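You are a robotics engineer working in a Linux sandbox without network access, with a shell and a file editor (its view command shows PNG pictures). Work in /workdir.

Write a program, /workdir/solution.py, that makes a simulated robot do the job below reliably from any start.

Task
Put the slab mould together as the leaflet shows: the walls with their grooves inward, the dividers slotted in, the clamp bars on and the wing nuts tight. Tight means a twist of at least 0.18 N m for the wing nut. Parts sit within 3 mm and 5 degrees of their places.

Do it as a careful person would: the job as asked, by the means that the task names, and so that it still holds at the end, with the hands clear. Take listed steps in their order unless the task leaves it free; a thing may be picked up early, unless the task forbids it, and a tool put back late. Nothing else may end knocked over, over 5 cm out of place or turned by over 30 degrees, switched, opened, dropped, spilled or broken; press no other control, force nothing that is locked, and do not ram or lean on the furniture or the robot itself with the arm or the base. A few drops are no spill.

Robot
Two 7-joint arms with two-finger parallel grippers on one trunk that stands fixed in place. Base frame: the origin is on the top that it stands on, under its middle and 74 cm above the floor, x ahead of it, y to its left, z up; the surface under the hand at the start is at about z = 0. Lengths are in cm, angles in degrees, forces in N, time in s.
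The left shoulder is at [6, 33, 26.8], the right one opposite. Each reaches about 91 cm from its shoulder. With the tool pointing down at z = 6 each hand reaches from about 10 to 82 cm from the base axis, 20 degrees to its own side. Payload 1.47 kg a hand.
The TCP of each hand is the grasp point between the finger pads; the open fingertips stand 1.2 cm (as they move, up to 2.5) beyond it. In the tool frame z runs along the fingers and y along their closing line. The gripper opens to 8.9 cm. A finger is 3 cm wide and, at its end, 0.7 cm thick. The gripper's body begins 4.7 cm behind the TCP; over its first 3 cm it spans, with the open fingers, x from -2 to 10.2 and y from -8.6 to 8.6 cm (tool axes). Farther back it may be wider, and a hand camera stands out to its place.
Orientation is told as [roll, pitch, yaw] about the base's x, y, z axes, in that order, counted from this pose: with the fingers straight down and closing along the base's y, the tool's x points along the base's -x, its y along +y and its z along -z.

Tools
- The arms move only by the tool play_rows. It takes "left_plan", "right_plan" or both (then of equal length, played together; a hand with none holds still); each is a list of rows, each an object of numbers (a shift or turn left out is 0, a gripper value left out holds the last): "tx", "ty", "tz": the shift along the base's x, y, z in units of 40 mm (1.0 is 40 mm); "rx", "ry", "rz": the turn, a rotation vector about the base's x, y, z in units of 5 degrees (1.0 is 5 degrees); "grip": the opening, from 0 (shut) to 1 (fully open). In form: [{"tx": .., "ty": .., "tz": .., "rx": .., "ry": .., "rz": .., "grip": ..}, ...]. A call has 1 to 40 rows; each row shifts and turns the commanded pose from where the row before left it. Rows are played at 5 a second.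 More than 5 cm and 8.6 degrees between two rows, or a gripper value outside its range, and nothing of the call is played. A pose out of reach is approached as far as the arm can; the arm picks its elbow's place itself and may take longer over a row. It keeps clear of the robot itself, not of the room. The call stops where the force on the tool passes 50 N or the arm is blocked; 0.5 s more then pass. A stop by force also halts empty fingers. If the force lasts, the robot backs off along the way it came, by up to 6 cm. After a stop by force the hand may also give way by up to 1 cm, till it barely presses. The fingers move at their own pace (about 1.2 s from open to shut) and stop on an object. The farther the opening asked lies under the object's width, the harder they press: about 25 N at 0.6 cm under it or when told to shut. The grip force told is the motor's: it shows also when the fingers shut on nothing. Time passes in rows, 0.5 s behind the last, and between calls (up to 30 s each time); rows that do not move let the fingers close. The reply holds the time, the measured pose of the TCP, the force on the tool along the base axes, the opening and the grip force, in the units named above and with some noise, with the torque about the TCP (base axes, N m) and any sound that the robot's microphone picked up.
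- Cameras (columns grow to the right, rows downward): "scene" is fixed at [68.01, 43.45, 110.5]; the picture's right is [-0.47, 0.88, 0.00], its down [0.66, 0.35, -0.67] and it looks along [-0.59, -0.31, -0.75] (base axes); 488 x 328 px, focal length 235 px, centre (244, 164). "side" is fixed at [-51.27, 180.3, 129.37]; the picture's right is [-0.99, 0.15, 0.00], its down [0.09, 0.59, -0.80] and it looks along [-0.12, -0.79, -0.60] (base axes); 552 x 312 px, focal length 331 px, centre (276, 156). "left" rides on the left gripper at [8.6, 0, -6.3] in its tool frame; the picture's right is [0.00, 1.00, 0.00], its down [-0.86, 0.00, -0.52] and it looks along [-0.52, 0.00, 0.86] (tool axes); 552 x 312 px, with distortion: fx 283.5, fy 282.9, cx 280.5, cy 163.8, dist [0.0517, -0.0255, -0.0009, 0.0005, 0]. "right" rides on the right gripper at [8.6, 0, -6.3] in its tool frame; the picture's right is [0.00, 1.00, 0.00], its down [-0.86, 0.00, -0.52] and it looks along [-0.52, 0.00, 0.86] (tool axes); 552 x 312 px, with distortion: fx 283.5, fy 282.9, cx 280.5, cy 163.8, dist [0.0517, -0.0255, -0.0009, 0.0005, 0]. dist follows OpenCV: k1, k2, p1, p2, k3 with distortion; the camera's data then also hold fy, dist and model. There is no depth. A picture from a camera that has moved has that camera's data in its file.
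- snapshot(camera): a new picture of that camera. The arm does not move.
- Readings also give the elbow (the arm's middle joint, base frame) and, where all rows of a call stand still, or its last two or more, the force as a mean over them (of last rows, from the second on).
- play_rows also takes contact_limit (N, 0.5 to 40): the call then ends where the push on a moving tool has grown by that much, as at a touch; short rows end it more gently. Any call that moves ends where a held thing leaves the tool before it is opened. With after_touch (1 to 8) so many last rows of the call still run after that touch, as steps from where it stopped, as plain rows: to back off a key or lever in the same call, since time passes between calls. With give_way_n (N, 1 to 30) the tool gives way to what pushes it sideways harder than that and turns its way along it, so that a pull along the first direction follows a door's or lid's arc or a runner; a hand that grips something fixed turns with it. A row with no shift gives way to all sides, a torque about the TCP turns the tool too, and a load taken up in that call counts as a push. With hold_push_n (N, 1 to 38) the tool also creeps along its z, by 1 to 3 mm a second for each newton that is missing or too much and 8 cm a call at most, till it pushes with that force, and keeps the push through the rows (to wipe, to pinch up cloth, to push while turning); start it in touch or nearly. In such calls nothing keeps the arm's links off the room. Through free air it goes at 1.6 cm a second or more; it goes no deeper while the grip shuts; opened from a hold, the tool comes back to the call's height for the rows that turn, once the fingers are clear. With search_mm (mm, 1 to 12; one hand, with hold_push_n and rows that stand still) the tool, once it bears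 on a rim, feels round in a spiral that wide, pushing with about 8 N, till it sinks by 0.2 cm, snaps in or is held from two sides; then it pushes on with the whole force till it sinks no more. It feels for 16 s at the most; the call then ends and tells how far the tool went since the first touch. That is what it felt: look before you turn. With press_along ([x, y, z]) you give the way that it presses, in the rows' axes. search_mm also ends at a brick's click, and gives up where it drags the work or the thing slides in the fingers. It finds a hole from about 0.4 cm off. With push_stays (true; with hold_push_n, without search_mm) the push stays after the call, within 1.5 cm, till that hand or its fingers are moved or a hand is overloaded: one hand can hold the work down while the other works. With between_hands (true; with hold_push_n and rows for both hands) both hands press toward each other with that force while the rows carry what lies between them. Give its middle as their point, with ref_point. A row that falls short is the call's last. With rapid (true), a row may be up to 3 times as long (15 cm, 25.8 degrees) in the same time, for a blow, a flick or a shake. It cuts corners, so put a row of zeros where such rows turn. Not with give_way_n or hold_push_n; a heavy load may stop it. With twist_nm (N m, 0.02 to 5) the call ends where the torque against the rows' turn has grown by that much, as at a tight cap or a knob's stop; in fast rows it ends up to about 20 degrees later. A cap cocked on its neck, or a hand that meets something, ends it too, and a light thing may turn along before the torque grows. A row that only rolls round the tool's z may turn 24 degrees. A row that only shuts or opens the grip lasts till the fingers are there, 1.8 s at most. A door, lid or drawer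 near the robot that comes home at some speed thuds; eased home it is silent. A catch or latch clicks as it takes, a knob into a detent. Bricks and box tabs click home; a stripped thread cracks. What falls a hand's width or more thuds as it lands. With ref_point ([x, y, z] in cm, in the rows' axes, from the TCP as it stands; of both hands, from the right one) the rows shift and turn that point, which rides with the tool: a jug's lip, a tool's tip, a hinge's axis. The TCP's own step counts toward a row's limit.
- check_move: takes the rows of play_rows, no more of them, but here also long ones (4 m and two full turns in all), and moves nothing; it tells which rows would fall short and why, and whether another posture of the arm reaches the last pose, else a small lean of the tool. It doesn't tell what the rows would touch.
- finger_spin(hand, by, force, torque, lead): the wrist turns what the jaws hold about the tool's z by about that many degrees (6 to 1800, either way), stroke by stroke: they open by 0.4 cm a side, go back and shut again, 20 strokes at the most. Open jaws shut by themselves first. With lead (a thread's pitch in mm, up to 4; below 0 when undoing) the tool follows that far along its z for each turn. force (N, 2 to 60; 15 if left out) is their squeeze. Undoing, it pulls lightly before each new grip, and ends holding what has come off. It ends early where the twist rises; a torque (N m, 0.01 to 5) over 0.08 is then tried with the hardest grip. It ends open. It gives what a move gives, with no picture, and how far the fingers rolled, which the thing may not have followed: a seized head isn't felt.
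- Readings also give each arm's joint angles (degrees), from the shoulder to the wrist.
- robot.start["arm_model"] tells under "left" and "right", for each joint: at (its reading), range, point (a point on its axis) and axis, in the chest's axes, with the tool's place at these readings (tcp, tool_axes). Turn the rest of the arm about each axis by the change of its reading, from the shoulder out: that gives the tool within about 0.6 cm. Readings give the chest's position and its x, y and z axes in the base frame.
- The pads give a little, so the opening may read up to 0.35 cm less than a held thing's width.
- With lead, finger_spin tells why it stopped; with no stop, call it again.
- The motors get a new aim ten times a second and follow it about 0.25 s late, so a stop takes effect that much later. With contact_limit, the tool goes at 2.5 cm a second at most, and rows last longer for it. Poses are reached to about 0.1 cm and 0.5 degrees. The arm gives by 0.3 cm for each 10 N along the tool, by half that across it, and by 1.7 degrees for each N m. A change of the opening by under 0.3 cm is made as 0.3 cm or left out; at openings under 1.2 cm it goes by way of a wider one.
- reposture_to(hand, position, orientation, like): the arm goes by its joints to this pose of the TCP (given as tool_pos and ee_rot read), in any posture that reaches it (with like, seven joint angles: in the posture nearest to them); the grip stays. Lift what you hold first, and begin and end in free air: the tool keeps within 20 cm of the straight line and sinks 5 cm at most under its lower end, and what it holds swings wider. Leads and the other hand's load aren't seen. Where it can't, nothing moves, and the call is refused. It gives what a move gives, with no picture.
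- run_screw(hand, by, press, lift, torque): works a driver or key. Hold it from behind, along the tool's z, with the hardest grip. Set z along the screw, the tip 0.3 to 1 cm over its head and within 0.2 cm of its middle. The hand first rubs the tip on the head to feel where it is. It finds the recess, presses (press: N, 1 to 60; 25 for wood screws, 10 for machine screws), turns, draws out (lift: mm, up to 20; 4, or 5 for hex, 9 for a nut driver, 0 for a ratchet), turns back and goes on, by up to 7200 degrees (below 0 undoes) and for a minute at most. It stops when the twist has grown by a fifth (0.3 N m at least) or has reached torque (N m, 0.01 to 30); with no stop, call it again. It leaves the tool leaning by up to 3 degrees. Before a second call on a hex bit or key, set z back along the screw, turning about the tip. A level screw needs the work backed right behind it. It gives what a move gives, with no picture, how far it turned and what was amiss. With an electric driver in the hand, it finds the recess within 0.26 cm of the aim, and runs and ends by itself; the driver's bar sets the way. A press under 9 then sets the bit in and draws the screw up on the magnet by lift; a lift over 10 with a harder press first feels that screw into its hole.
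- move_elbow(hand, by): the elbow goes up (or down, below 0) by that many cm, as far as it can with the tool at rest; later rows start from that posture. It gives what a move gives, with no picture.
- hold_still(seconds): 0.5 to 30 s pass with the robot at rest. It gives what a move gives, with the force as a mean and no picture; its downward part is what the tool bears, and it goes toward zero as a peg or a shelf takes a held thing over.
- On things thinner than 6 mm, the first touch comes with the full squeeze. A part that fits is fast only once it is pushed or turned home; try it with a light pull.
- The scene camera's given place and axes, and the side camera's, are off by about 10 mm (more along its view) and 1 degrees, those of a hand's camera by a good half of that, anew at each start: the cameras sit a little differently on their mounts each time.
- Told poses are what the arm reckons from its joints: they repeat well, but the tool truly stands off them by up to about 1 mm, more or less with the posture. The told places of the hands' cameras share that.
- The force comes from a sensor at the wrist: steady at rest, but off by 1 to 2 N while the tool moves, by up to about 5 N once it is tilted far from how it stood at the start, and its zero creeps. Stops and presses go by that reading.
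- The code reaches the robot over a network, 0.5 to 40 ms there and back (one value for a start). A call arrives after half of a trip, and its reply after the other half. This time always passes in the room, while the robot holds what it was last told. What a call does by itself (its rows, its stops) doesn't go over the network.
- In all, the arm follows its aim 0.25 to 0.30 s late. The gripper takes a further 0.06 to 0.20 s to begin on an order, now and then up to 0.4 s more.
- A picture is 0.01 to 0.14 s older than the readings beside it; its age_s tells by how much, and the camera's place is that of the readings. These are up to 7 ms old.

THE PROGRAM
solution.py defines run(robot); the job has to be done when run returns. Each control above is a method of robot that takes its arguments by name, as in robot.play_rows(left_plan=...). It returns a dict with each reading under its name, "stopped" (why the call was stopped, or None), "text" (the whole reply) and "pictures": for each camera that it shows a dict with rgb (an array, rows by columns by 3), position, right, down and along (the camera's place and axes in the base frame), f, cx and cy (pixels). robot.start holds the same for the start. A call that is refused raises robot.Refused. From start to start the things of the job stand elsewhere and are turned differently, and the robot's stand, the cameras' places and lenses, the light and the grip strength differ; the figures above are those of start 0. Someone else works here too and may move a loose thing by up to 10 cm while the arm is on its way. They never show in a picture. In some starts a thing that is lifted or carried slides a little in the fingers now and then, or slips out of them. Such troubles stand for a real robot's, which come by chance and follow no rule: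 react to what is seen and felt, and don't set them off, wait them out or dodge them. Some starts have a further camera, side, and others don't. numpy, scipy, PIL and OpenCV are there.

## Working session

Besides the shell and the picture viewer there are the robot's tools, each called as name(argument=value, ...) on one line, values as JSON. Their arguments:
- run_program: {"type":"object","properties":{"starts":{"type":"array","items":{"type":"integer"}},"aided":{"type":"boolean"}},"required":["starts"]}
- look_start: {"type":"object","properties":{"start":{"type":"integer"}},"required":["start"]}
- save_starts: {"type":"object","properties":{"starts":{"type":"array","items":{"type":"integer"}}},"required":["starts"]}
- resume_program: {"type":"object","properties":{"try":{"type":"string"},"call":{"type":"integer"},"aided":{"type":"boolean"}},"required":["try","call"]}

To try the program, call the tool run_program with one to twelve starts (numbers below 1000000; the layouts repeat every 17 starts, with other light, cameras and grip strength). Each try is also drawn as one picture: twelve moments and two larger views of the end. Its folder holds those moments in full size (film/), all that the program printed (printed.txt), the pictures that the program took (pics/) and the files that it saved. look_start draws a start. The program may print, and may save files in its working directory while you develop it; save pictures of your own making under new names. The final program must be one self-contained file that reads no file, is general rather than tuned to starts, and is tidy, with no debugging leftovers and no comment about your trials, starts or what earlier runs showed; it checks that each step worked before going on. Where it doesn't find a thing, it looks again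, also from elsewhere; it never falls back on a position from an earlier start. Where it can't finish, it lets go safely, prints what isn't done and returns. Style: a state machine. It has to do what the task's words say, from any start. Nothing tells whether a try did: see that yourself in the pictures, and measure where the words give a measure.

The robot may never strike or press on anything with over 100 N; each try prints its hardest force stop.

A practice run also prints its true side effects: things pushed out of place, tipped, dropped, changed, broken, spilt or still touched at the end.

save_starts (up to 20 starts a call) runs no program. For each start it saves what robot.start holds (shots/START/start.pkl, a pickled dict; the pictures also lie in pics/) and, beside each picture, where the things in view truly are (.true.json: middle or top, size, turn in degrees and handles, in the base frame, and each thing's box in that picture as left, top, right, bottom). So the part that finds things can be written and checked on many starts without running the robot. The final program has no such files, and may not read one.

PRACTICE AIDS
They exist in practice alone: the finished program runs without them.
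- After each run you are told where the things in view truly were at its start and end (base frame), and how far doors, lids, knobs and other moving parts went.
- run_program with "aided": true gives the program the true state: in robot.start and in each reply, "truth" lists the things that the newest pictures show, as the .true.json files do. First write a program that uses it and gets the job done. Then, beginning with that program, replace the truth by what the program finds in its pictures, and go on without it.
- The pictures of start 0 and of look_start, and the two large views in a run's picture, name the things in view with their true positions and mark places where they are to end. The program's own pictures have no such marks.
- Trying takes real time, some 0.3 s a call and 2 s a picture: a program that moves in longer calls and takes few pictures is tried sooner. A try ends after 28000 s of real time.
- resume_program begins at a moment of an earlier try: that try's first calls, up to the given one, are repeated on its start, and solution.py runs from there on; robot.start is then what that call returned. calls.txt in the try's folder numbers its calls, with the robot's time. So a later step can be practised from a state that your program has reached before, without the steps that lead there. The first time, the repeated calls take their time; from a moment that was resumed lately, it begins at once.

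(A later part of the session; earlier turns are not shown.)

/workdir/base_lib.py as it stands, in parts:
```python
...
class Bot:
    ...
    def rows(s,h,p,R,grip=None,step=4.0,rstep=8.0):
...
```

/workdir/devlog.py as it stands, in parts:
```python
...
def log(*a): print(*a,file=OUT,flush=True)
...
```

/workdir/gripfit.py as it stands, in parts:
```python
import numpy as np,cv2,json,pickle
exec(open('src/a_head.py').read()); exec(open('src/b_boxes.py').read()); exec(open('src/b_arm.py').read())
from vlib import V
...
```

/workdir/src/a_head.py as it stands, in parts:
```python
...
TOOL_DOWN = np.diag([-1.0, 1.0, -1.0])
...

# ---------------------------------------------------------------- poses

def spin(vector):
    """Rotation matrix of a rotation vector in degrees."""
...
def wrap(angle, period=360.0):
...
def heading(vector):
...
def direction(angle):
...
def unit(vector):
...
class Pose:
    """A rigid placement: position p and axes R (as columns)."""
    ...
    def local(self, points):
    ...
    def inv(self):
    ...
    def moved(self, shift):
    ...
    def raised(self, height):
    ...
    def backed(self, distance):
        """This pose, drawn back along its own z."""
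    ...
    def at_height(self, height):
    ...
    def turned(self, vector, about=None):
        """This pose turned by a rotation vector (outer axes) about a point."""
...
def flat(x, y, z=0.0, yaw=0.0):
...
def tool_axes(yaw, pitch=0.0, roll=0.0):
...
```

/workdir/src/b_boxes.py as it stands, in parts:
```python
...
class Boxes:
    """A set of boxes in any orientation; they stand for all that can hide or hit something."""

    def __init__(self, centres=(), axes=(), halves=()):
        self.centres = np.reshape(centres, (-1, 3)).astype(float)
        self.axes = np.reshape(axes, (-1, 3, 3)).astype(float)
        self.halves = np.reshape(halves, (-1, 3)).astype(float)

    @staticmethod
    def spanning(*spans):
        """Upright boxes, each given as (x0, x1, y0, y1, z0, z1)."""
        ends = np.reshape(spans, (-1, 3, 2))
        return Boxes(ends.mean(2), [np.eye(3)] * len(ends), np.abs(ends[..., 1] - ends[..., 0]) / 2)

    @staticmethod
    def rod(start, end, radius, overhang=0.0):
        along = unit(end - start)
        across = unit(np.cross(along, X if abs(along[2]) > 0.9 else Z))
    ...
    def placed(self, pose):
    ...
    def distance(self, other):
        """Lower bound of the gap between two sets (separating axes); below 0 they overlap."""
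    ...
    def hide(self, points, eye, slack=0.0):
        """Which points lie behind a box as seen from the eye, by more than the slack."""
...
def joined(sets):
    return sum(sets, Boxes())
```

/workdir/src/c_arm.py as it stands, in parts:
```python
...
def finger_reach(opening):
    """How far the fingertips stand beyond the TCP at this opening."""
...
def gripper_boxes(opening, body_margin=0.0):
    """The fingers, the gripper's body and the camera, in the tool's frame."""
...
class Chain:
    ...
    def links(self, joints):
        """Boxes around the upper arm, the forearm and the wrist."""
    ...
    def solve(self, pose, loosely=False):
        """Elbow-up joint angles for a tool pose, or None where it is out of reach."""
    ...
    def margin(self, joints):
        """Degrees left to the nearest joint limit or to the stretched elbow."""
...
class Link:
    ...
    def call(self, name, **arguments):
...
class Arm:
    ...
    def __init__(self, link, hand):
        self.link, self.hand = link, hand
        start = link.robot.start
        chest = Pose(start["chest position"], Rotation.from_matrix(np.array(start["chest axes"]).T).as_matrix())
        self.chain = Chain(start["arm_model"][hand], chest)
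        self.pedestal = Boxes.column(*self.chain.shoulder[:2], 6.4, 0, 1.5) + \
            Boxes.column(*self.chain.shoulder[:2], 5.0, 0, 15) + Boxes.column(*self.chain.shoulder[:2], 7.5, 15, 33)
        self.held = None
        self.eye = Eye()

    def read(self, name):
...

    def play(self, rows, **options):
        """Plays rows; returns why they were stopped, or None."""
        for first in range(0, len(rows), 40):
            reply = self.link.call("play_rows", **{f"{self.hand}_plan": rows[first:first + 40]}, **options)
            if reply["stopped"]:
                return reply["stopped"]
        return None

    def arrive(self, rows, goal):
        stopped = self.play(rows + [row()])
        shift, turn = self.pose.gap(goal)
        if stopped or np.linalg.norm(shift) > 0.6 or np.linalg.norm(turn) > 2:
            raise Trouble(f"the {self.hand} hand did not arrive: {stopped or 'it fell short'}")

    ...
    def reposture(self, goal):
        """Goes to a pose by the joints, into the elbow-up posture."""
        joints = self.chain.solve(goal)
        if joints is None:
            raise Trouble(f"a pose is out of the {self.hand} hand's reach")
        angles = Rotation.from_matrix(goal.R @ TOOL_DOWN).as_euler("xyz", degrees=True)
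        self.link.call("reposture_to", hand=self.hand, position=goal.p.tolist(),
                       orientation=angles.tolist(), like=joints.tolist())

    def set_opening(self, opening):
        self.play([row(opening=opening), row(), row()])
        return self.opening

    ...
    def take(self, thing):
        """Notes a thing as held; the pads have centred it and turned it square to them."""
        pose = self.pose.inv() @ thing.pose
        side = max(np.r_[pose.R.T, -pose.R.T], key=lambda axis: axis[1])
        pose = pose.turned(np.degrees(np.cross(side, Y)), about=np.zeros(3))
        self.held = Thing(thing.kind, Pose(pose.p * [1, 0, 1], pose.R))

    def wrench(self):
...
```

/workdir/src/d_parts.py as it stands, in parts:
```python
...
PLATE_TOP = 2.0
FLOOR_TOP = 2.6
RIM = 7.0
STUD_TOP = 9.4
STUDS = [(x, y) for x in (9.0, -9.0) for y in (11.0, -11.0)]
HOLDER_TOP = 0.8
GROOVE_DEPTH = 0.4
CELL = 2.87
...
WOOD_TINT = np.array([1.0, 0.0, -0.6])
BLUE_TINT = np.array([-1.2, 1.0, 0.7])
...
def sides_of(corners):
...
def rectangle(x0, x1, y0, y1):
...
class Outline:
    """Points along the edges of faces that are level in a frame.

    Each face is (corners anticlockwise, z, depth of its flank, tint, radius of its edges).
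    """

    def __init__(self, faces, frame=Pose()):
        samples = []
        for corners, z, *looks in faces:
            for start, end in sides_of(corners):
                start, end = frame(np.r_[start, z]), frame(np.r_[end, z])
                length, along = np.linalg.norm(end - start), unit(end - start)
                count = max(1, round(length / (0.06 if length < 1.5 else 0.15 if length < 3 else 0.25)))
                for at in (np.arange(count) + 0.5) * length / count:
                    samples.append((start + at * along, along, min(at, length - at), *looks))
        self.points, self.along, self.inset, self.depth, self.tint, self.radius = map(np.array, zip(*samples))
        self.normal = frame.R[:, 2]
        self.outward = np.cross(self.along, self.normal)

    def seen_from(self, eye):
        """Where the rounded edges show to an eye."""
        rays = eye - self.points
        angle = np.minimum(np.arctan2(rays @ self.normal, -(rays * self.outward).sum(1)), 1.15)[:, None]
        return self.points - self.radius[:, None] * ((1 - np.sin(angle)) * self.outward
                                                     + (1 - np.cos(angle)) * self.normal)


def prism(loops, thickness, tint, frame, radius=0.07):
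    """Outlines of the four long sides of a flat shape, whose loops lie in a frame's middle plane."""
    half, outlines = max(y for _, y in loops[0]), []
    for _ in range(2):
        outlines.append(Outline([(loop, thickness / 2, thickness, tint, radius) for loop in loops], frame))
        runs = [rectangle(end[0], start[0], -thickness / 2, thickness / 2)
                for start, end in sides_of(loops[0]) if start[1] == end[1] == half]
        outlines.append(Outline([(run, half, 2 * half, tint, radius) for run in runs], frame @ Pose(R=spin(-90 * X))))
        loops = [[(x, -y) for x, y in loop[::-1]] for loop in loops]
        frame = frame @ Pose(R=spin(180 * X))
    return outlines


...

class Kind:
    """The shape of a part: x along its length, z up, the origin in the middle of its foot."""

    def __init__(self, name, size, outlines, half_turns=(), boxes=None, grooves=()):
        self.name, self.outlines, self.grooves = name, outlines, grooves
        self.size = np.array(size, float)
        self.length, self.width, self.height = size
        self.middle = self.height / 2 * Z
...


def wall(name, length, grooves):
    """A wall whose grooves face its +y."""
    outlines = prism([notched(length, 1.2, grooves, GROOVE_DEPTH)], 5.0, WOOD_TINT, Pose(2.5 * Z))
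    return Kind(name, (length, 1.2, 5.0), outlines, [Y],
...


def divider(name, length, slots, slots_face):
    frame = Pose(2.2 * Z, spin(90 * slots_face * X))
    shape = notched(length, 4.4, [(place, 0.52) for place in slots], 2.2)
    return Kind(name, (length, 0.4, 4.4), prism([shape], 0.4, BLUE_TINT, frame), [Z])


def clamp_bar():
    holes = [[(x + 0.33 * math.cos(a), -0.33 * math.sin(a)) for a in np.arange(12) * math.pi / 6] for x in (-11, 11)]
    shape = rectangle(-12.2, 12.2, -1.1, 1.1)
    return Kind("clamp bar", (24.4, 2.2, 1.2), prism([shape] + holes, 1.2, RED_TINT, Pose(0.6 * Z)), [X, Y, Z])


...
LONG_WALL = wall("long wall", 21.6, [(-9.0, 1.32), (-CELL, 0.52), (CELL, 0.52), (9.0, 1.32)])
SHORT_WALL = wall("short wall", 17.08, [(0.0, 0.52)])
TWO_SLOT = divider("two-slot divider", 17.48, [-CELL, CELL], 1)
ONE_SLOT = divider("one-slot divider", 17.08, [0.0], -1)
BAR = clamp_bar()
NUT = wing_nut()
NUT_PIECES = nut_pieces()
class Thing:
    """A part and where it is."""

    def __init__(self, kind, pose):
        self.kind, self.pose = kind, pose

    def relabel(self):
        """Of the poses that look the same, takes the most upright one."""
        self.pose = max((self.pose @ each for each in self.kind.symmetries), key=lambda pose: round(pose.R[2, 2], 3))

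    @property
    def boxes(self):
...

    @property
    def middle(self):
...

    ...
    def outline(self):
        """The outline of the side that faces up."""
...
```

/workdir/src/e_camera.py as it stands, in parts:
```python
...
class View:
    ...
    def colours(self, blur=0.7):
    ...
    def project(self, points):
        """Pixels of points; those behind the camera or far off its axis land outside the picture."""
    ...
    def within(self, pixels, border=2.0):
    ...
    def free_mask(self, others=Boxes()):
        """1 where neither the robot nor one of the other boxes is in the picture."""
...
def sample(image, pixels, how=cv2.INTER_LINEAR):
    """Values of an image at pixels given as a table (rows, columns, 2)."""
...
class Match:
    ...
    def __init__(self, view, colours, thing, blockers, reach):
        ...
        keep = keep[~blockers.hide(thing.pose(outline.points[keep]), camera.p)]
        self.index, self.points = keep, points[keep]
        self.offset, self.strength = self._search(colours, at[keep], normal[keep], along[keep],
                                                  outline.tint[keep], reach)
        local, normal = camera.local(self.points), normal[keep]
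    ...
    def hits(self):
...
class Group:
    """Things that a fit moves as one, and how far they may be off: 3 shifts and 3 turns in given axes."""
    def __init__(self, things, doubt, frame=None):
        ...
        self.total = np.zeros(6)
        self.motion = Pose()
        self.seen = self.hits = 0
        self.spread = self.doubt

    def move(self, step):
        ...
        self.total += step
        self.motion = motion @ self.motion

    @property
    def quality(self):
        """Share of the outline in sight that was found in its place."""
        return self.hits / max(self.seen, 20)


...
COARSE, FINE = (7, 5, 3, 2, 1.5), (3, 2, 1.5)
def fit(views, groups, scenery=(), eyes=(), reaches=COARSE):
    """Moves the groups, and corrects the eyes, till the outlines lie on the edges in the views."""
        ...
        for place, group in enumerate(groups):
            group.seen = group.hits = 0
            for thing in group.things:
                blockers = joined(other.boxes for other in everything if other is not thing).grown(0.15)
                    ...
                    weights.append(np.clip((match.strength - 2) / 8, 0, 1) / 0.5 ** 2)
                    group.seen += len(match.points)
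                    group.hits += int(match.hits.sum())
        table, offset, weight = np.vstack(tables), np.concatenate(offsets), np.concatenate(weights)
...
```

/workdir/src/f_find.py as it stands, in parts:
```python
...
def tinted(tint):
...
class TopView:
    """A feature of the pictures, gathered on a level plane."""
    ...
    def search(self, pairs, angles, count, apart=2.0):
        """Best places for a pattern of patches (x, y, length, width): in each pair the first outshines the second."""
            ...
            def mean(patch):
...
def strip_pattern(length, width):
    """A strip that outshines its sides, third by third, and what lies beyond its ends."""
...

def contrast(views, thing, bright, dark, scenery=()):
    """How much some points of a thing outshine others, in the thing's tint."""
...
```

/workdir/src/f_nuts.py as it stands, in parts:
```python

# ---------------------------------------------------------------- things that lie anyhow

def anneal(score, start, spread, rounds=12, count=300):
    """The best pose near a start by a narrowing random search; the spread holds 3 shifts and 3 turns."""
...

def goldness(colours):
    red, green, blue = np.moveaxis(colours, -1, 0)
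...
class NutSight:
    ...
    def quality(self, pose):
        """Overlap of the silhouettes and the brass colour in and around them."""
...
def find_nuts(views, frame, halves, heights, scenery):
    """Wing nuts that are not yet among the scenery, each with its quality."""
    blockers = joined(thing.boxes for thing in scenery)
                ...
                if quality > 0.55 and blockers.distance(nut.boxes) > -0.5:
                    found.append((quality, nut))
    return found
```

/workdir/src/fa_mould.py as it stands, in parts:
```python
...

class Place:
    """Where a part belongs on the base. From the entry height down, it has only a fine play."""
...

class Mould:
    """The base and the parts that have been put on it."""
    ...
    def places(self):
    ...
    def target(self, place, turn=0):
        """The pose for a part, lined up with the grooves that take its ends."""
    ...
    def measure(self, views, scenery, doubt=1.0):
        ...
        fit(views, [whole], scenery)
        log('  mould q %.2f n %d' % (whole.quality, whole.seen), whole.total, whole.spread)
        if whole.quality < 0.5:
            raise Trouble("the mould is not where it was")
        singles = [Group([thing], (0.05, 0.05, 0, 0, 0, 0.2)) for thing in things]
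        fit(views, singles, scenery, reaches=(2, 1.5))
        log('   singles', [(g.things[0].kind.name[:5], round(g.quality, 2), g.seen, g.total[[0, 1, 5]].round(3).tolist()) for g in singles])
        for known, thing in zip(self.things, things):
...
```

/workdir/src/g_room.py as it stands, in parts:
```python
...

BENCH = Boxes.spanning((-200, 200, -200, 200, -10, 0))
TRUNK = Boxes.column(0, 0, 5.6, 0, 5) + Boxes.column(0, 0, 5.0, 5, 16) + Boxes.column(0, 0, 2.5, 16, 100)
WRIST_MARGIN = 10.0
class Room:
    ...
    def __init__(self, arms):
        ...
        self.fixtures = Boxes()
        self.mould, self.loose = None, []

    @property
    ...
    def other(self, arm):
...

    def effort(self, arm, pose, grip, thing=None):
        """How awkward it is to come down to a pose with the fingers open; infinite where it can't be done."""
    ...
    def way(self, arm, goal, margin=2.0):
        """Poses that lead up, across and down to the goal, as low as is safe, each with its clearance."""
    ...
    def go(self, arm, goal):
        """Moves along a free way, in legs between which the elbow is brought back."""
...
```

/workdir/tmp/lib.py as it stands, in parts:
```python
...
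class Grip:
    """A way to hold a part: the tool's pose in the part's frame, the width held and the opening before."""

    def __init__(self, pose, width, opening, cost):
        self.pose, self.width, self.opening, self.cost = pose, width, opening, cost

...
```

```bash
cd /workdir && python - <<'E'
def sub(f,a,b,n=1):
    s=open(f).read(); assert a in s,(f,a); open(f,'w').write(s.replace(a,b,n))
def cut(f,a,b,new):
    s=open(f).read(); i=s.index(a); j=s.index(b,i) if b else len(s); open(f,'w').write(s[:i]+new+s[j:])

# ---- parts
f='src/d_parts.py'
sub(f,'''    Each face is (corners anticlockwise, z, depth of its flank, tint, radius of its edges).
    """

    def __init__(self, faces, frame=Pose()):''','''    Each face is (corners anticlockwise, z, depth of its flank, tint, radius of its edges).
    The gaps are points at which a groove or a slot breaks the faces.
    """

    def __init__(self, faces, frame=Pose(), gaps=()):''')
sub(f,'''        self.normal = frame.R[:, 2]
''','''        self.normal = frame.R[:, 2]
        self.gaps = frame(np.reshape(gaps, (-1, 3)))
''')
cut(f,'def prism','class Kind','''def prism(loops, thickness, tint, frame, gaps=(), radius=0.07):
    """Outlines of the four long sides of a flat shape, whose loops lie in a frame's middle plane."""
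    half, outlines = max(y for _, y in loops[0]), []
    for _ in range(2):
        outlines.append(Outline([(loop, thickness / 2, thickness, tint, radius) for loop in loops], frame,
                                [(x, y, thickness / 2) for x, y in gaps]))
        runs = [rectangle(end[0], start[0], -thickness / 2, thickness / 2)
                for start, end in sides_of(loops[0]) if start[1] == end[1] == half]
        outlines.append(Outline([(run, half, 2 * half, tint, radius) for run in runs], frame @ Pose(R=spin(-90 * X)),
                                [(x, share * thickness, half) for x, y in gaps if y > 0 for share in (-0.2, 0.2)]))
        loops = [[(x, -y) for x, y in loop[::-1]] for loop in loops]
        gaps = [(x, -y) for x, y in gaps]
        frame = frame @ Pose(R=spin(180 * X))
    return outlines


def notched(length, width, thickness, notches, depth, tint, frame):
    """Outlines of a block with notches, given as (place, width), in its +y side."""
    top = width / 2
    corners = [(-length / 2, top), (-length / 2, -top), (length / 2, -top), (length / 2, top)]
    for place, gap in sorted(notches, reverse=True):
        high, low = place + gap / 2, place - gap / 2
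        corners += [(high, top), (high, top - depth), (low, top - depth), (low, top)]
    gaps = [(place, top - share * depth) for place, _ in notches for share in (0.4, 0.6)]
    return prism([corners], thickness, tint, frame, gaps)


''')
sub(f,'prism([notched(length, 1.2, grooves, GROOVE_DEPTH)], 5.0, WOOD_TINT, Pose(2.5 * Z))','notched(length, 1.2, 5.0, grooves, GROOVE_DEPTH, WOOD_TINT, Pose(2.5 * Z))')
cut(f,'    shape = notched(length, 4.4','\n\ndef clamp_bar','''    outlines = notched(length, 4.4, 0.4, [(place, 0.52) for place in slots], 2.2, BLUE_TINT, frame)
    return Kind(name, (length, 0.4, 4.4), outlines, [Z])
''')
sub(f,'''        self.kind, self.pose = kind, pose

    def relabel''','''        self.kind, self.pose = kind, pose
        self.views = []

    def relabel''')
sub(f,'''    """A part and where it is."""''','''    """A part, where it is, and the views in which it was found there."""''')

# ---- fit: quality by edge direction
f='src/e_camera.py'
sub(f,'''        self.index, self.points = keep, points[keep]
''','''        self.index, self.points = keep, points[keep]
        self.crosswise = np.abs(outline.along[keep, 0]) < 0.7
''')
sub(f,'''        self.seen = self.hits = 0
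        self.spread''','''        self.seen, self.hits = np.zeros((2, 2))
        self.spread''')
sub(f,'''        return self.hits / max(self.seen, 20)
''','''        return self.hits.sum() / max(self.seen.sum(), 20)

    @property
    def ends_quality(self):
        """The same for the edges that run across, which alone tell the place lengthwise."""
        return (self.hits[1] + 1) / (self.seen[1] + 2)
''')
sub(f,'''            group.seen = group.hits = 0
            for thing in group.things:''','''            group.seen, group.hits = np.zeros((2, 2))
            for thing in (thing for thing in group.things if thing.kind.outlines):''')
sub(f,'''                    group.seen += len(match.points)
                    group.hits += int(match.hits.sum())''','''                    group.seen += np.bincount(match.crosswise, minlength=2)
                    group.hits += np.bincount(match.crosswise, match.hits, 2)''')
sub(f,'''        self.motion = Pose()
''','')
sub(f,'''        self.motion = motion @ self.motion
''','')

# ---- finding
f='src/f_find.py'
cut(f,'def contrast',None,'''def notch_evidence(views, thing, scenery):
    """How clearly the grooves or slots show that a part would have on its upper side."""
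    gaps = thing.outline.gaps
    if not len(gaps):
        return 0.13
    feature = tinted(thing.outline.tint[0])
    blockers = joined(other.boxes for other in scenery if other is not thing)
    points = thing.pose(np.r_[gaps, gaps + 1.2 * X, gaps - 1.2 * X])
    total = weight = 0.0
    for view in views:
        pixels = view.project(points)
        usable = view.within(pixels) & ~(blockers + view.robot_boxes).hide(points, view.pose.p)
        usable = usable.reshape(3, -1).all(0)
        if usable.any():
            values = sample(feature(view.colours(0.3)), pixels[None]).reshape(3, -1)
            trust = np.linalg.norm(thing.pose.p - view.pose.p) ** -4
            total += trust * (values[1:].mean(0) - values[0])[usable].sum()
            weight += trust * usable.sum()
    return total / weight if weight else 0.0


def right_way_round(views, thing, kinds, axes, scenery):
    """Of the parts that have a thing's shape, half turned or not, the one whose notches show best."""
    poses = [thing.pose] + [thing.pose @ Pose().turned(180 * axis, thing.kind.middle) for axis in axes]
    options = [Thing(kind, pose) for kind in kinds for pose in poses]
    log('    notches', [round(notch_evidence(views, option, scenery), 2) for option in options])
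    return max(options, key=lambda option: notch_evidence(views, option, scenery))


LOOSE = (1.0, 1.0, 0.3, 0.3, 1.0, 4.0)


def find_standing(views, kinds, frame, halves, scenery, count):
    """Parts of like shape that stand upright on a level frame."""
    kind, found = kinds[0], []
    plan = TopView(views, tinted(kind.outlines[0].tint[0]), frame.raised(kind.height), halves, 0.15)
    for score, pose in plan.search(strip_pattern(kind.length, kind.width), np.arange(0, 180, 1.5), count):
        thing = Thing(kind, pose.raised(-kind.height))
        group = Group([thing], LOOSE)
        fit(views, [group], scenery, reaches=FINE)
        log('  standing', kind.name, '%.2f %.2f' % (score, group.quality), thing.pose.p, round(thing.pose.yaw, 1))
        if score > 0.15 and group.quality > 0.5:
            found.append(right_way_round(views, thing, kinds, [Z], scenery))
    return found


def holder_boxes(parts, bench, width, rim):
    """The holder of a row of parts: its plate, which begins by the rim's width before the first part, and its pegs."""
    first = min(parts, key=lambda part: abs(bench.local(part.pose.p)[0]))
    frame = flat(*first.pose.p, heading(first.pose.R[:, 0] * np.sign(first.pose.R[:, 0] @ bench.R[:, 1])))
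    away = -np.sign(frame.local(bench.p)[1])
    boxes = Boxes.spanning((-17, 11, -rim * away, (width - rim) * away, -HOLDER_TOP, -0.1)).placed(frame)
    for part in parts:
        half = part.kind.width / 2 + 0.65
        boxes += Boxes.spanning(*[(x - 0.75, x + 0.75, -half, half, 0, 1.1) for x in (-5.5, 5.5)]).placed(part.pose)
    free_spots = frame([(x, away * (share * width - rim), 0) for x in (-11.5, 0) for share in (0.25, 0.5, 0.75)])
    return boxes, list(free_spots)
''')

f='src/f_nuts.py'
s=open(f).read()
i=s.index('def anneal'); j=s.index('def goldness'); anneal=s[i:j]
s=s[:i]+s[j:]
s=s.replace('things that lie anyhow','finding wing nuts').replace('''                    found.append((quality, nut))
''','''                    nut.views = sight.views
                    found.append((quality, nut))
''').replace("    return found\n","    return [nut for _, nut in sorted(found, key=lambda each: -each[0])]\n").replace('not yet among the scenery, each with its quality.','not yet among the scenery, best first.')
open(f,'w').write(s)
open('src/f_strays.py','w').write('''

# ---------------------------------------------------------------- finding parts that have fallen or been moved

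'''+anneal+'''def face_scorer(views, kind, width, depth, blur):
    """Scores poses of a part's middle by how much its upper face, so wide, outshines what lies around it."""
    feature, inset = tinted(kind.outlines[0].tint[0]), min(2 * blur, width / 2)
    images = [cv2.GaussianBlur(feature(view.colours()), (0, 0), 6 * blur) for view in views]
    masks = [view.free_mask() for view in views]
    edge = [(x, side * width / 2, 0, side) for x in np.linspace(-0.45, 0.45, 9) * kind.length for side in (1, -1)]
    edge += [(side * kind.length / 2, y * width, side, 0) for y in (-0.25, 0, 0.25) for side in (1, -1)]
    edge, outward = (np.c_[half, np.zeros(len(edge))] for half in np.hsplit(np.array(edge), 2))
    probes = np.r_[edge - inset * outward, edge + 2 * blur * outward] + depth / 2 * Z

    def score(centres, axes):
        points = centres[:, None] + probes @ axes.transpose(0, 2, 1)
        total = weight = 0.0
        for view, image, mask in zip(views, images, masks):
            pixels = view.project(points)
            inside, outside = np.hsplit(sample(image, pixels), 2)
            free = np.minimum(*np.hsplit(sample(mask, pixels), 2))
            total, weight = total + free * np.tanh((inside - outside) / 0.3), weight + free
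        return (total / (weight + 1)).mean(1)
    return score


ANYHOW = (1.0, 1.0, 1.0, 15.0, 6.0, 4.0)


def find_stray(views, kind, point, radius, scenery):
    """A part near a point that is not yet among the scenery, however it lies; None if there is none."""
    blockers = joined(thing.boxes for thing in scenery)
    feature, trials = tinted(kind.outlines[0].tint[0]), []
    plans = [TopView(views, feature, flat(*point[:2], height), (radius + 12,) * 2, 0.2) for height in np.arange(1, 13, 1.6)]
    for quarter, width, depth in ((0, kind.width, kind.height), (90, kind.height, kind.width)):
        seeds = [seed for plan in plans
                 for seed in plan.search(strip_pattern(kind.length, 0.85 * width), np.arange(0, 180, 3), 4)]
        seeds = [pose.backed(depth / 2) for _, pose in sorted(seeds, key=lambda seed: -seed[0])]
        seeds = [pose for pose in seeds if all(np.linalg.norm((pose.p - thing.middle)[:2]) > 1 for thing in scenery[1:])]
        rough, fine = (face_scorer(views, kind, width, depth, blur) for blur in (0.4, 0.2))
        for seed in seeds[:10]:
            _, pose = anneal(rough, seed, (1.0, 0.6, 1.0, 20 if width > 2 else 3, 7, 3), 7, 200)
            score, pose = anneal(fine, pose, (0.3, 0.2, 0.3, 8 if width > 2 else 3, 2, 1), 6, 150)
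            trials.append((score, (pose @ Pose(R=spin(quarter * X))).backed(kind.height / 2)))
    found = []
    for score, pose in sorted(trials, key=lambda trial: -trial[0])[:6]:
        thing = Thing(kind, pose)
        fit(views, [Group([thing], ANYHOW, pose.backed(-kind.height / 2))], scenery)
        thing = right_way_round(views, thing, [kind], [X, Y, Z], scenery)
        group = Group([thing], ANYHOW, thing.pose.backed(-kind.height / 2))
        fit(views, [group], scenery, reaches=FINE)
        overlap = -(blockers + BENCH).distance(thing.boxes)
        log('   stray %.2f q %.2f %.2f overlap %.2f' % (score, group.quality, group.ends_quality, overlap), thing.middle, thing.pose.R[2], group.spread)
        if group.quality > 0.55 and group.ends_quality > 0.3 and overlap < 0.35:
            thing.views = views
            found.append((score + group.quality, thing))
    return max(found, key=lambda each: each[0])[1] if found else None
''')

# ---- arm
f='src/c_arm.py'
sub(f,'''        self.held = None
        self.eye''','''        self.held, self.held_width = None, 0.0
        self.eye''')
cut(f,'    def play(self','    def arrive','''    def check_hold(self, stopped=None):
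        if self.held and (self.opening < self.held_width / 2 or "left the tool" in (stopped or "")):
            kind, self.held = self.held.kind, None
            raise Missing(f"the {kind.name} slipped out of the {self.hand} hand", kind, self.pose.p)

    def play(self, rows, **options):
        """Plays rows; returns why they were stopped, or None."""
        for first in range(0, len(rows), 40):
            stopped = self.link.call("play_rows", **{f"{self.hand}_plan": rows[first:first + 40]}, **options)["stopped"]
            self.check_hold(stopped)
            if stopped:
                return stopped
        return None

''')
sub(f,'''like=joints.tolist())
''','''like=joints.tolist())
        self.check_hold()
''')
sub(f,'''    def set_opening(self, opening):
        self.play''','''    def set_opening(self, opening):
        self.held = None
        self.play''')
sub(f,'''        pose = pose.turned(np.degrees(np.cross(side, Y)), about=np.zeros(3))
        self.held = Thing(thing.kind, Pose(pose.p * [1, 0, 1], pose.R))
''','''        pose = pose.turned(np.degrees(np.cross(side, Y)), about=2 * Z)
        self.held = Thing(thing.kind, pose.moved(-pose(thing.kind.middle)[1] * Y))
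        self.held_width = self.opening

    @property
    def load(self):
        """The held part where it is in the room."""
        return Thing(self.held.kind, self.pose @ self.held.pose)
''')
sub('src/a_head.py','''

# ---------------------------------------------------------------- poses''','''

class Missing(Trouble):
    """A part is not where it was thought to be; it was last known near a point."""

    def __init__(self, text, kind, point):
        super().__init__(text)
        self.kind, self.point = kind, point


# ---------------------------------------------------------------- poses''')

# ---- mould
f='src/fa_mould.py'
cut(f,'class Place','class Mould','''STROKE_OPENING = 4.4


class Place:
    """Where a part belongs on the base. From the entry height down, it has only a fine play."""

    def __init__(self, kind, pose, entry):
        self.kind, self.pose, self.entry = kind, pose, entry
        self.turns = range(0, 360, 30) if kind is NUT else (0,) if kind.grooves else (0, 180)
        self.sweep = range(0, -211, -30) if kind is NUT else (0,)
        self.thing = None


def leaflet_steps():
    """The places of the parts, step by step as the leaflet shows them."""
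    return [[Place(LONG_WALL, flat(0, 8.8 * side, PLATE_TOP, 90 + 90 * side), PLATE_TOP + 0.8) for side in (1, -1)],
            [Place(SHORT_WALL, flat(9.0 * side, 0, PLATE_TOP, 90 * side), RIM) for side in (1, -1)],
            [Place(TWO_SLOT, flat(0, 0, FLOOR_TOP), RIM)],
            [Place(ONE_SLOT, flat(CELL * side, 0, FLOOR_TOP, 90), RIM) for side in (1, -1)],
            [Place(BAR, flat(9.0 * side, 0, RIM, 90), STUD_TOP) for side in (1, -1)],
            [Place(NUT, flat(x, y, RIM + BAR.height), STUD_TOP) for x, y in STUDS]]


''')
sub(f,"n %d' % (whole.quality, whole.seen)","n %d' % (whole.quality, whole.seen.sum())")
sub(f,"round(g.quality, 2), g.seen,","round(g.quality, 2), int(g.seen.sum()),")
sub(f,"for thing in things]\n        fit(views, singles","for thing in things if thing.kind.outlines]\n        fit(views, singles")

# ---- room
f='src/g_room.py'
sub(f,'''BENCH = Boxes.spanning((-200, 200, -200, 200, -10, 0))
''','')
sub('src/b_boxes.py','''    return sum(sets, Boxes())''','''    return sum(sets, Boxes())


BENCH = Boxes.spanning((-200, 200, -200, 200, -10, -0.25))''')
cut(f,'    def effort','    @staticmethod\n    def within_reach','''    def effort(self, arm, pose, opening, thing=None):
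        """How awkward it is to come down to a pose with the fingers open; infinite where it can't be done."""
        hand, obstacles = gripper_boxes(opening, 0.7), self.obstacles(arm, [thing], other_arm=False)
        if any(self.gap(arm, via, hand, obstacles) < 0.1 for via in (pose, pose.raised(2.5))):
            return math.inf
        clearance = self.gap(arm, pose.backed(7), hand, obstacles)
        if clearance < 0.5:
            return math.inf
        joints = arm.chain.solve(pose)
        return max(0, 30 - arm.chain.margin(joints)) / 6 + max(0, 3 - clearance) / 2 + abs(joints[3] - 120) / 60

''')
sub(f,'''        self.mould, self.loose = None, []
''','''        self.mould, self.loose, self.free_spots = None, [], []
''')
E
cat > src/ga_grips.py <<'E'


# ---------------------------------------------------------------- grips

class Grip:
    """A way to hold a part: the tool's pose in the part's frame, the width held and the opening before.

    A low grip needs the fingertips just above what the part lies on.
    """

    def __init__(self, pose, width, opening, cost, low=False):
        self.pose, self.width, self.opening, self.cost, self.low = pose, width, opening, cost, low

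    def mirrored(self, symmetry):
        return Grip(symmetry @ self.pose, self.width, self.opening, self.cost, self.low)

    def leaves_room_for(self, other):
        """Whether a second hand can hold the part at the same time, and come and go."""
        if self.pose.R[:, 2] @ other.pose.R[:, 2] < -0.75:
            return False
        ours, theirs = (joined(gripper_boxes(grip.opening).placed(grip.pose.backed(back)) for back in (0, 4))
                        for grip in (self, other))
        return ours.distance(theirs) > 0.45


def side_grips(kind, quarters, offsets, leans):
    """Grips from the long sides of a part, off its middle toward the camera, with the tool's pitch and roll."""
    grips = []
    for quarter, yaw, offset, (pitch, roll) in itertools.product(quarters, (0, 180), offsets, leans):
        width, height = (kind.height, kind.width) if quarter % 180 else (kind.width, kind.height)
        opening, R = width + (1.0 if roll else 1.5), tool_axes(yaw, pitch, roll)
        lowest = min(0.2, height / 4) + 1.5 * abs(R[2, 0]) + (opening / 2 + 0.7) * abs(R[2, 1])
        if lowest < 0.85 * height:
            tip = (max(height - 2.7, lowest) - height / 2) * Z - offset * direction(yaw)
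            pose = Pose(kind.middle, spin(quarter * X)) @ Pose(tip, R).backed(finger_reach(width))
            cost = abs(pitch) / 8 + (pitch < 0) + abs(roll) / 3 + abs(offset - offsets[0]) / 3
            grips.append(Grip(pose, width, opening, cost, low=height < 1 or roll != 0))
    return grips


def nut_grips(nut, twists):
    """Grips from above on a nut as it lies; without a twist the fingers close on the ends of its wings."""
    corners, grips = nut.pose(NUT_PIECES.reshape(-1, 3)), []
    for twist, offset, pitch in itertools.product(twists, (-1.0, -0.5, 0, 0.5, 1.0), (0, 15, -15)):
        yaw = nut.pose.yaw + 90 + twist
        across, R = (corners - nut.middle) @ direction(yaw + 90), tool_axes(yaw, pitch)
        width, shift = np.ptp(across), offset * direction(yaw) + (across.max() + across.min()) / 2 * direction(yaw + 90)
        tip = Pose(nut.middle + shift, R).at_height(corners[:, 2].min() + 0.12 + 1.5 * abs(R[2, 0]))
        cost = abs(pitch) / 6 + abs(shift @ nut.pose.R[:, 2] + 0.3) + abs(wrap(twist, 180)) / 45
        grips.append(Grip(nut.pose.inv() @ tip.backed(finger_reach(width)), width, width + 1.0, cost, low=True))
    return grips


SEATING_GRIPS = {kind: side_grips(kind, [0], offsets, [(pitch, 0) for pitch in (0, 12, -12, 24)]) for kind, offsets in (
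    (LONG_WALL, (1.6, 4.0)), (SHORT_WALL, (1.5, 4.0)), (TWO_SLOT, (1.5, 4.0)), (ONE_SLOT, (2.4, 4.5)), (BAR, (4.6, 7.0)))}
SEATING_GRIPS[NUT] = [Grip(Pose(1.3 * Z, TOOL_DOWN).backed(finger_reach(NUT.width)), NUT.width, 1.5, 0.0)]


def passing_grips(kind, leans):
    """Grips from all sides and all along a part, for a hand that only passes it on."""
    far = kind.length / 2 - 2.2
    return side_grips(kind, range(0, 360, 90), (3.5, far, 0, -3.5, -far), leans)


# ---------------------------------------------------------------- planning

class Hold:
    """One hand's share in moving a part. The hand that seats it has a place, and the turn that the part gets there."""

    def __init__(self, arm, grip, cost, place=None, turn=0):
        self.arm, self.grip, self.cost, self.place, self.turn = arm, grip, cost, place, turn

    def mirrored(self, symmetry):
        return Hold(self.arm, self.grip.mirrored(symmetry), self.cost, self.place, self.turn)


class Plan:
    """How a part gets to its place, or else to a better spot: the holds, and its poses where two hands meet."""

    def __init__(self, thing, holds, meetings=(), spot=None):
        self.thing, self.holds, self.meetings, self.spot = thing, list(holds), list(meetings), spot


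def cheapest_first(holds):
    return sorted((hold for hold in holds if hold.cost < math.inf), key=lambda hold: hold.cost)


class Planner:
    """Chooses hands and grips."""

    def __init__(self, room):
        self.room = room
        self.failed_picks = []

    def pick_cost(self, arm, grip, thing):
        pose = thing.pose @ grip.pose
        if pose.R[2, 2] > -0.5:
            return math.inf
        failures = sum(np.linalg.norm(pose.p - other.p) < 1.2 and (pose.R * other.R).sum() > 2.9 for other in self.failed_picks)
        return grip.cost + 3 * failures + 6 * (1 + pose.R[2, 2]) + self.room.effort(arm, pose, grip.opening, thing)

    def picks(self, thing, grips):
        return cheapest_first(Hold(arm, grip, self.pick_cost(arm, grip, thing)) for arm in self.room.arms for grip in grips)

    def puts(self, places):
        """All the holds with which a part can be seated in one of the places."""
        @functools.cache
        def effort(arm, grip, place, turn):
            opening = STROKE_OPENING if place.kind is NUT else grip.opening
            return self.room.effort(arm, self.room.mould.target(place, turn) @ grip.pose, opening)

        return cheapest_first(
            Hold(arm, grip, grip.cost + max(effort(arm, grip, place, (turn + more) % 360) for more in place.sweep), place, turn)
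            for arm in self.room.arms for place in places for grip in SEATING_GRIPS[place.kind] for turn in place.turns)

    def plan(self, places, things):
        """The simplest plan that brings one of the things to one of the places, or None."""
        puts = self.puts(places)
        direct = []
        for thing in things:
            thing.relabel()
            for pick in self.picks(thing, SEATING_GRIPS[thing.kind]):
                direct += [(pick.cost + put.cost - pick.grip.cost, Plan(thing, [put])) for put in puts
                           if put.arm is pick.arm and put.grip is pick.grip]
        if direct:
            return min(direct, key=lambda each: each[0])[1]
        ways = (self.pass_nut, self.set_aside) if places[0].kind is NUT else (self.pass_once, self.pass_twice)
        return next(filter(None, (way(thing, puts) for way in ways for thing in things)), None)

    def relay(self, thing, chains, tries=12):
        """A plan for the cheapest chain of holds whose hands can meet."""
        chains = (chain for chain in sorted(chains, key=lambda chain: sum(hold.cost for hold in chain))
                  if all(giver.grip.leaves_room_for(taker.grip) for giver, taker in zip(chain, chain[1:])))
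        meeting = functools.cache(lambda giver, taker: self.meeting(thing, giver, taker))
        for chain in itertools.islice(chains, tries):
            if all(meeting(*pair) for pair in zip(chain, chain[1:])):
                return Plan(thing, chain, [meeting(*pair) for pair in zip(chain, chain[1:])])
        return None

    @staticmethod
    def takers(puts):
        """For each hand and grip its best put, on every side of the part that is alike."""
        best = {(put.arm, put.grip): put for put in puts[::-1]}
        return [put.mirrored(symmetry) for put in best.values() for symmetry in put.place.kind.symmetries]

    def any_picks(self, thing):
        leans = [(0, 0), (24, 0), (-24, 0), (0, 12), (0, -12), (0, 18), (0, -18)]
        return self.picks(thing, passing_grips(thing.kind, leans))[:16]

    def pass_once(self, thing, puts, picks=None):
        pairs = itertools.product(self.any_picks(thing) if picks is None else picks, self.takers(puts))
        return self.relay(thing, [(pick, put) for pick, put in pairs if pick.arm is not put.arm])

    def pass_twice(self, thing, puts):
        between = [Hold(arm, grip, grip.cost) for arm in self.room.arms for grip in passing_grips(thing.kind, [(0, 0)])]
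        chains = []
        for pick in self.any_picks(thing)[:6]:
            seconds = [hold for hold in between if hold.arm is not pick.arm and pick.grip.leaves_room_for(hold.grip)]
            chains += [(pick, second, put) for second in seconds for put in self.takers(puts)
                       if put.arm is pick.arm and put.grip.cost < 2]
        return self.relay(thing, chains, 24)

    def pass_nut(self, nut, puts):
        return self.pass_once(nut, puts, self.picks(nut, nut_grips(nut, (0, 180))))

    def set_aside(self, nut, puts):
        """A plan that lays a nut where a hand can take it that needn't also screw it on."""
        givers = {self.room.other(put.arm) for put in puts}
        for pick in self.picks(nut, nut_grips(nut, range(0, 360, 30)))[:6]:
            options = []
            for spot, turn in itertools.product(self.room.free_spots, range(0, 360, 30)):
                laid = Thing(NUT, nut.pose.turned(turn * Z, nut.middle).moved(spot + 0.6 * Z - nut.middle))
                cost = self.room.effort(pick.arm, laid.pose @ pick.grip.pose, pick.grip.opening + 2, nut)
                if cost < math.inf:
                    grips = [grip for grip in nut_grips(laid, (0, 180)) if grip.cost < 0.25]
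                    cost += min((self.pick_cost(arm, grip, laid) for arm in givers for grip in grips), default=math.inf)
                    options.append((cost + np.linalg.norm(spot - nut.middle) / 30, laid.pose))
            cost, spot = min(options, key=lambda each: each[0], default=(math.inf, None))
            if cost < math.inf:
                return Plan(nut, [pick], spot=spot)
        return None

    def meeting(self, thing, giver, taker):
        """A pose of a part in which both hands can hold it, low and not over the mould; None if there is none."""
        wrists = [hold.grip.pose(-20 * Z) for hold in (giver, taker)]
        up = -unit(giver.grip.pose.R[:, 2] + taker.grip.pose.R[:, 2])
        side = unit(np.cross(up, wrists[0] - wrists[1]))
        upright = Pose((giver.grip.pose.p + taker.grip.pose.p) / 2, np.c_[np.cross(side, up), side, up]).inv()
        facing = heading(giver.arm.chain.shoulder - taker.arm.chain.shoulder)
        mould = self.room.mould.base.pose.p

        def awkwardness(option):
            x, y, z, swing = option
            over_mould = max(0, 21 - math.hypot(x - mould[0], y - mould[1]))
            return z / 8 + abs(swing) / 60 + over_mould / 4 + np.linalg.norm((x, y) - thing.middle[:2]) / 40

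        @functools.cache
        def clear(arm):
            return self.room.obstacles(arm, [thing], other_arm=False)

        options = itertools.product((24, 32, 40), range(-28, 29, 8), (11, 17, 25), (0, 25, -25, 50, -50, 80, -80))
        for x, y, z, swing in sorted(options, key=awkwardness):
            pose = flat(x, y, z, facing + swing) @ upright
            if thing.kind.boxes.placed(pose).distance(clear(giver.arm)) < 3:
                continue
            bodies = []
            for hold in (giver, taker):
                tool, hand = pose @ hold.grip.pose, gripper_boxes(hold.grip.opening)
                if any(self.room.gap(hold.arm, via, hand, clear(hold.arm), 17) < 2.5 for via in (tool, tool.backed(7))):
                    break
                bodies.append((hold.arm.chain.links(hold.arm.chain.solve(tool)), hand.placed(tool)))
            else:
                (links, hand), (other_links, other_hand) = bodies
                if min(links.distance(other_links + other_hand), hand.distance(other_links)) > 2:
                    return pose
        return None
E
grep -n "functools.cache" -r src | head -2; python --version
```

```text
src/ga_grips.py:107:        @functools.cache
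src/ga_grips.py:134:        meeting = functools.cache(lambda giver, taker: self.meeting(thing, giver, taker))
Python 3.13.15
```

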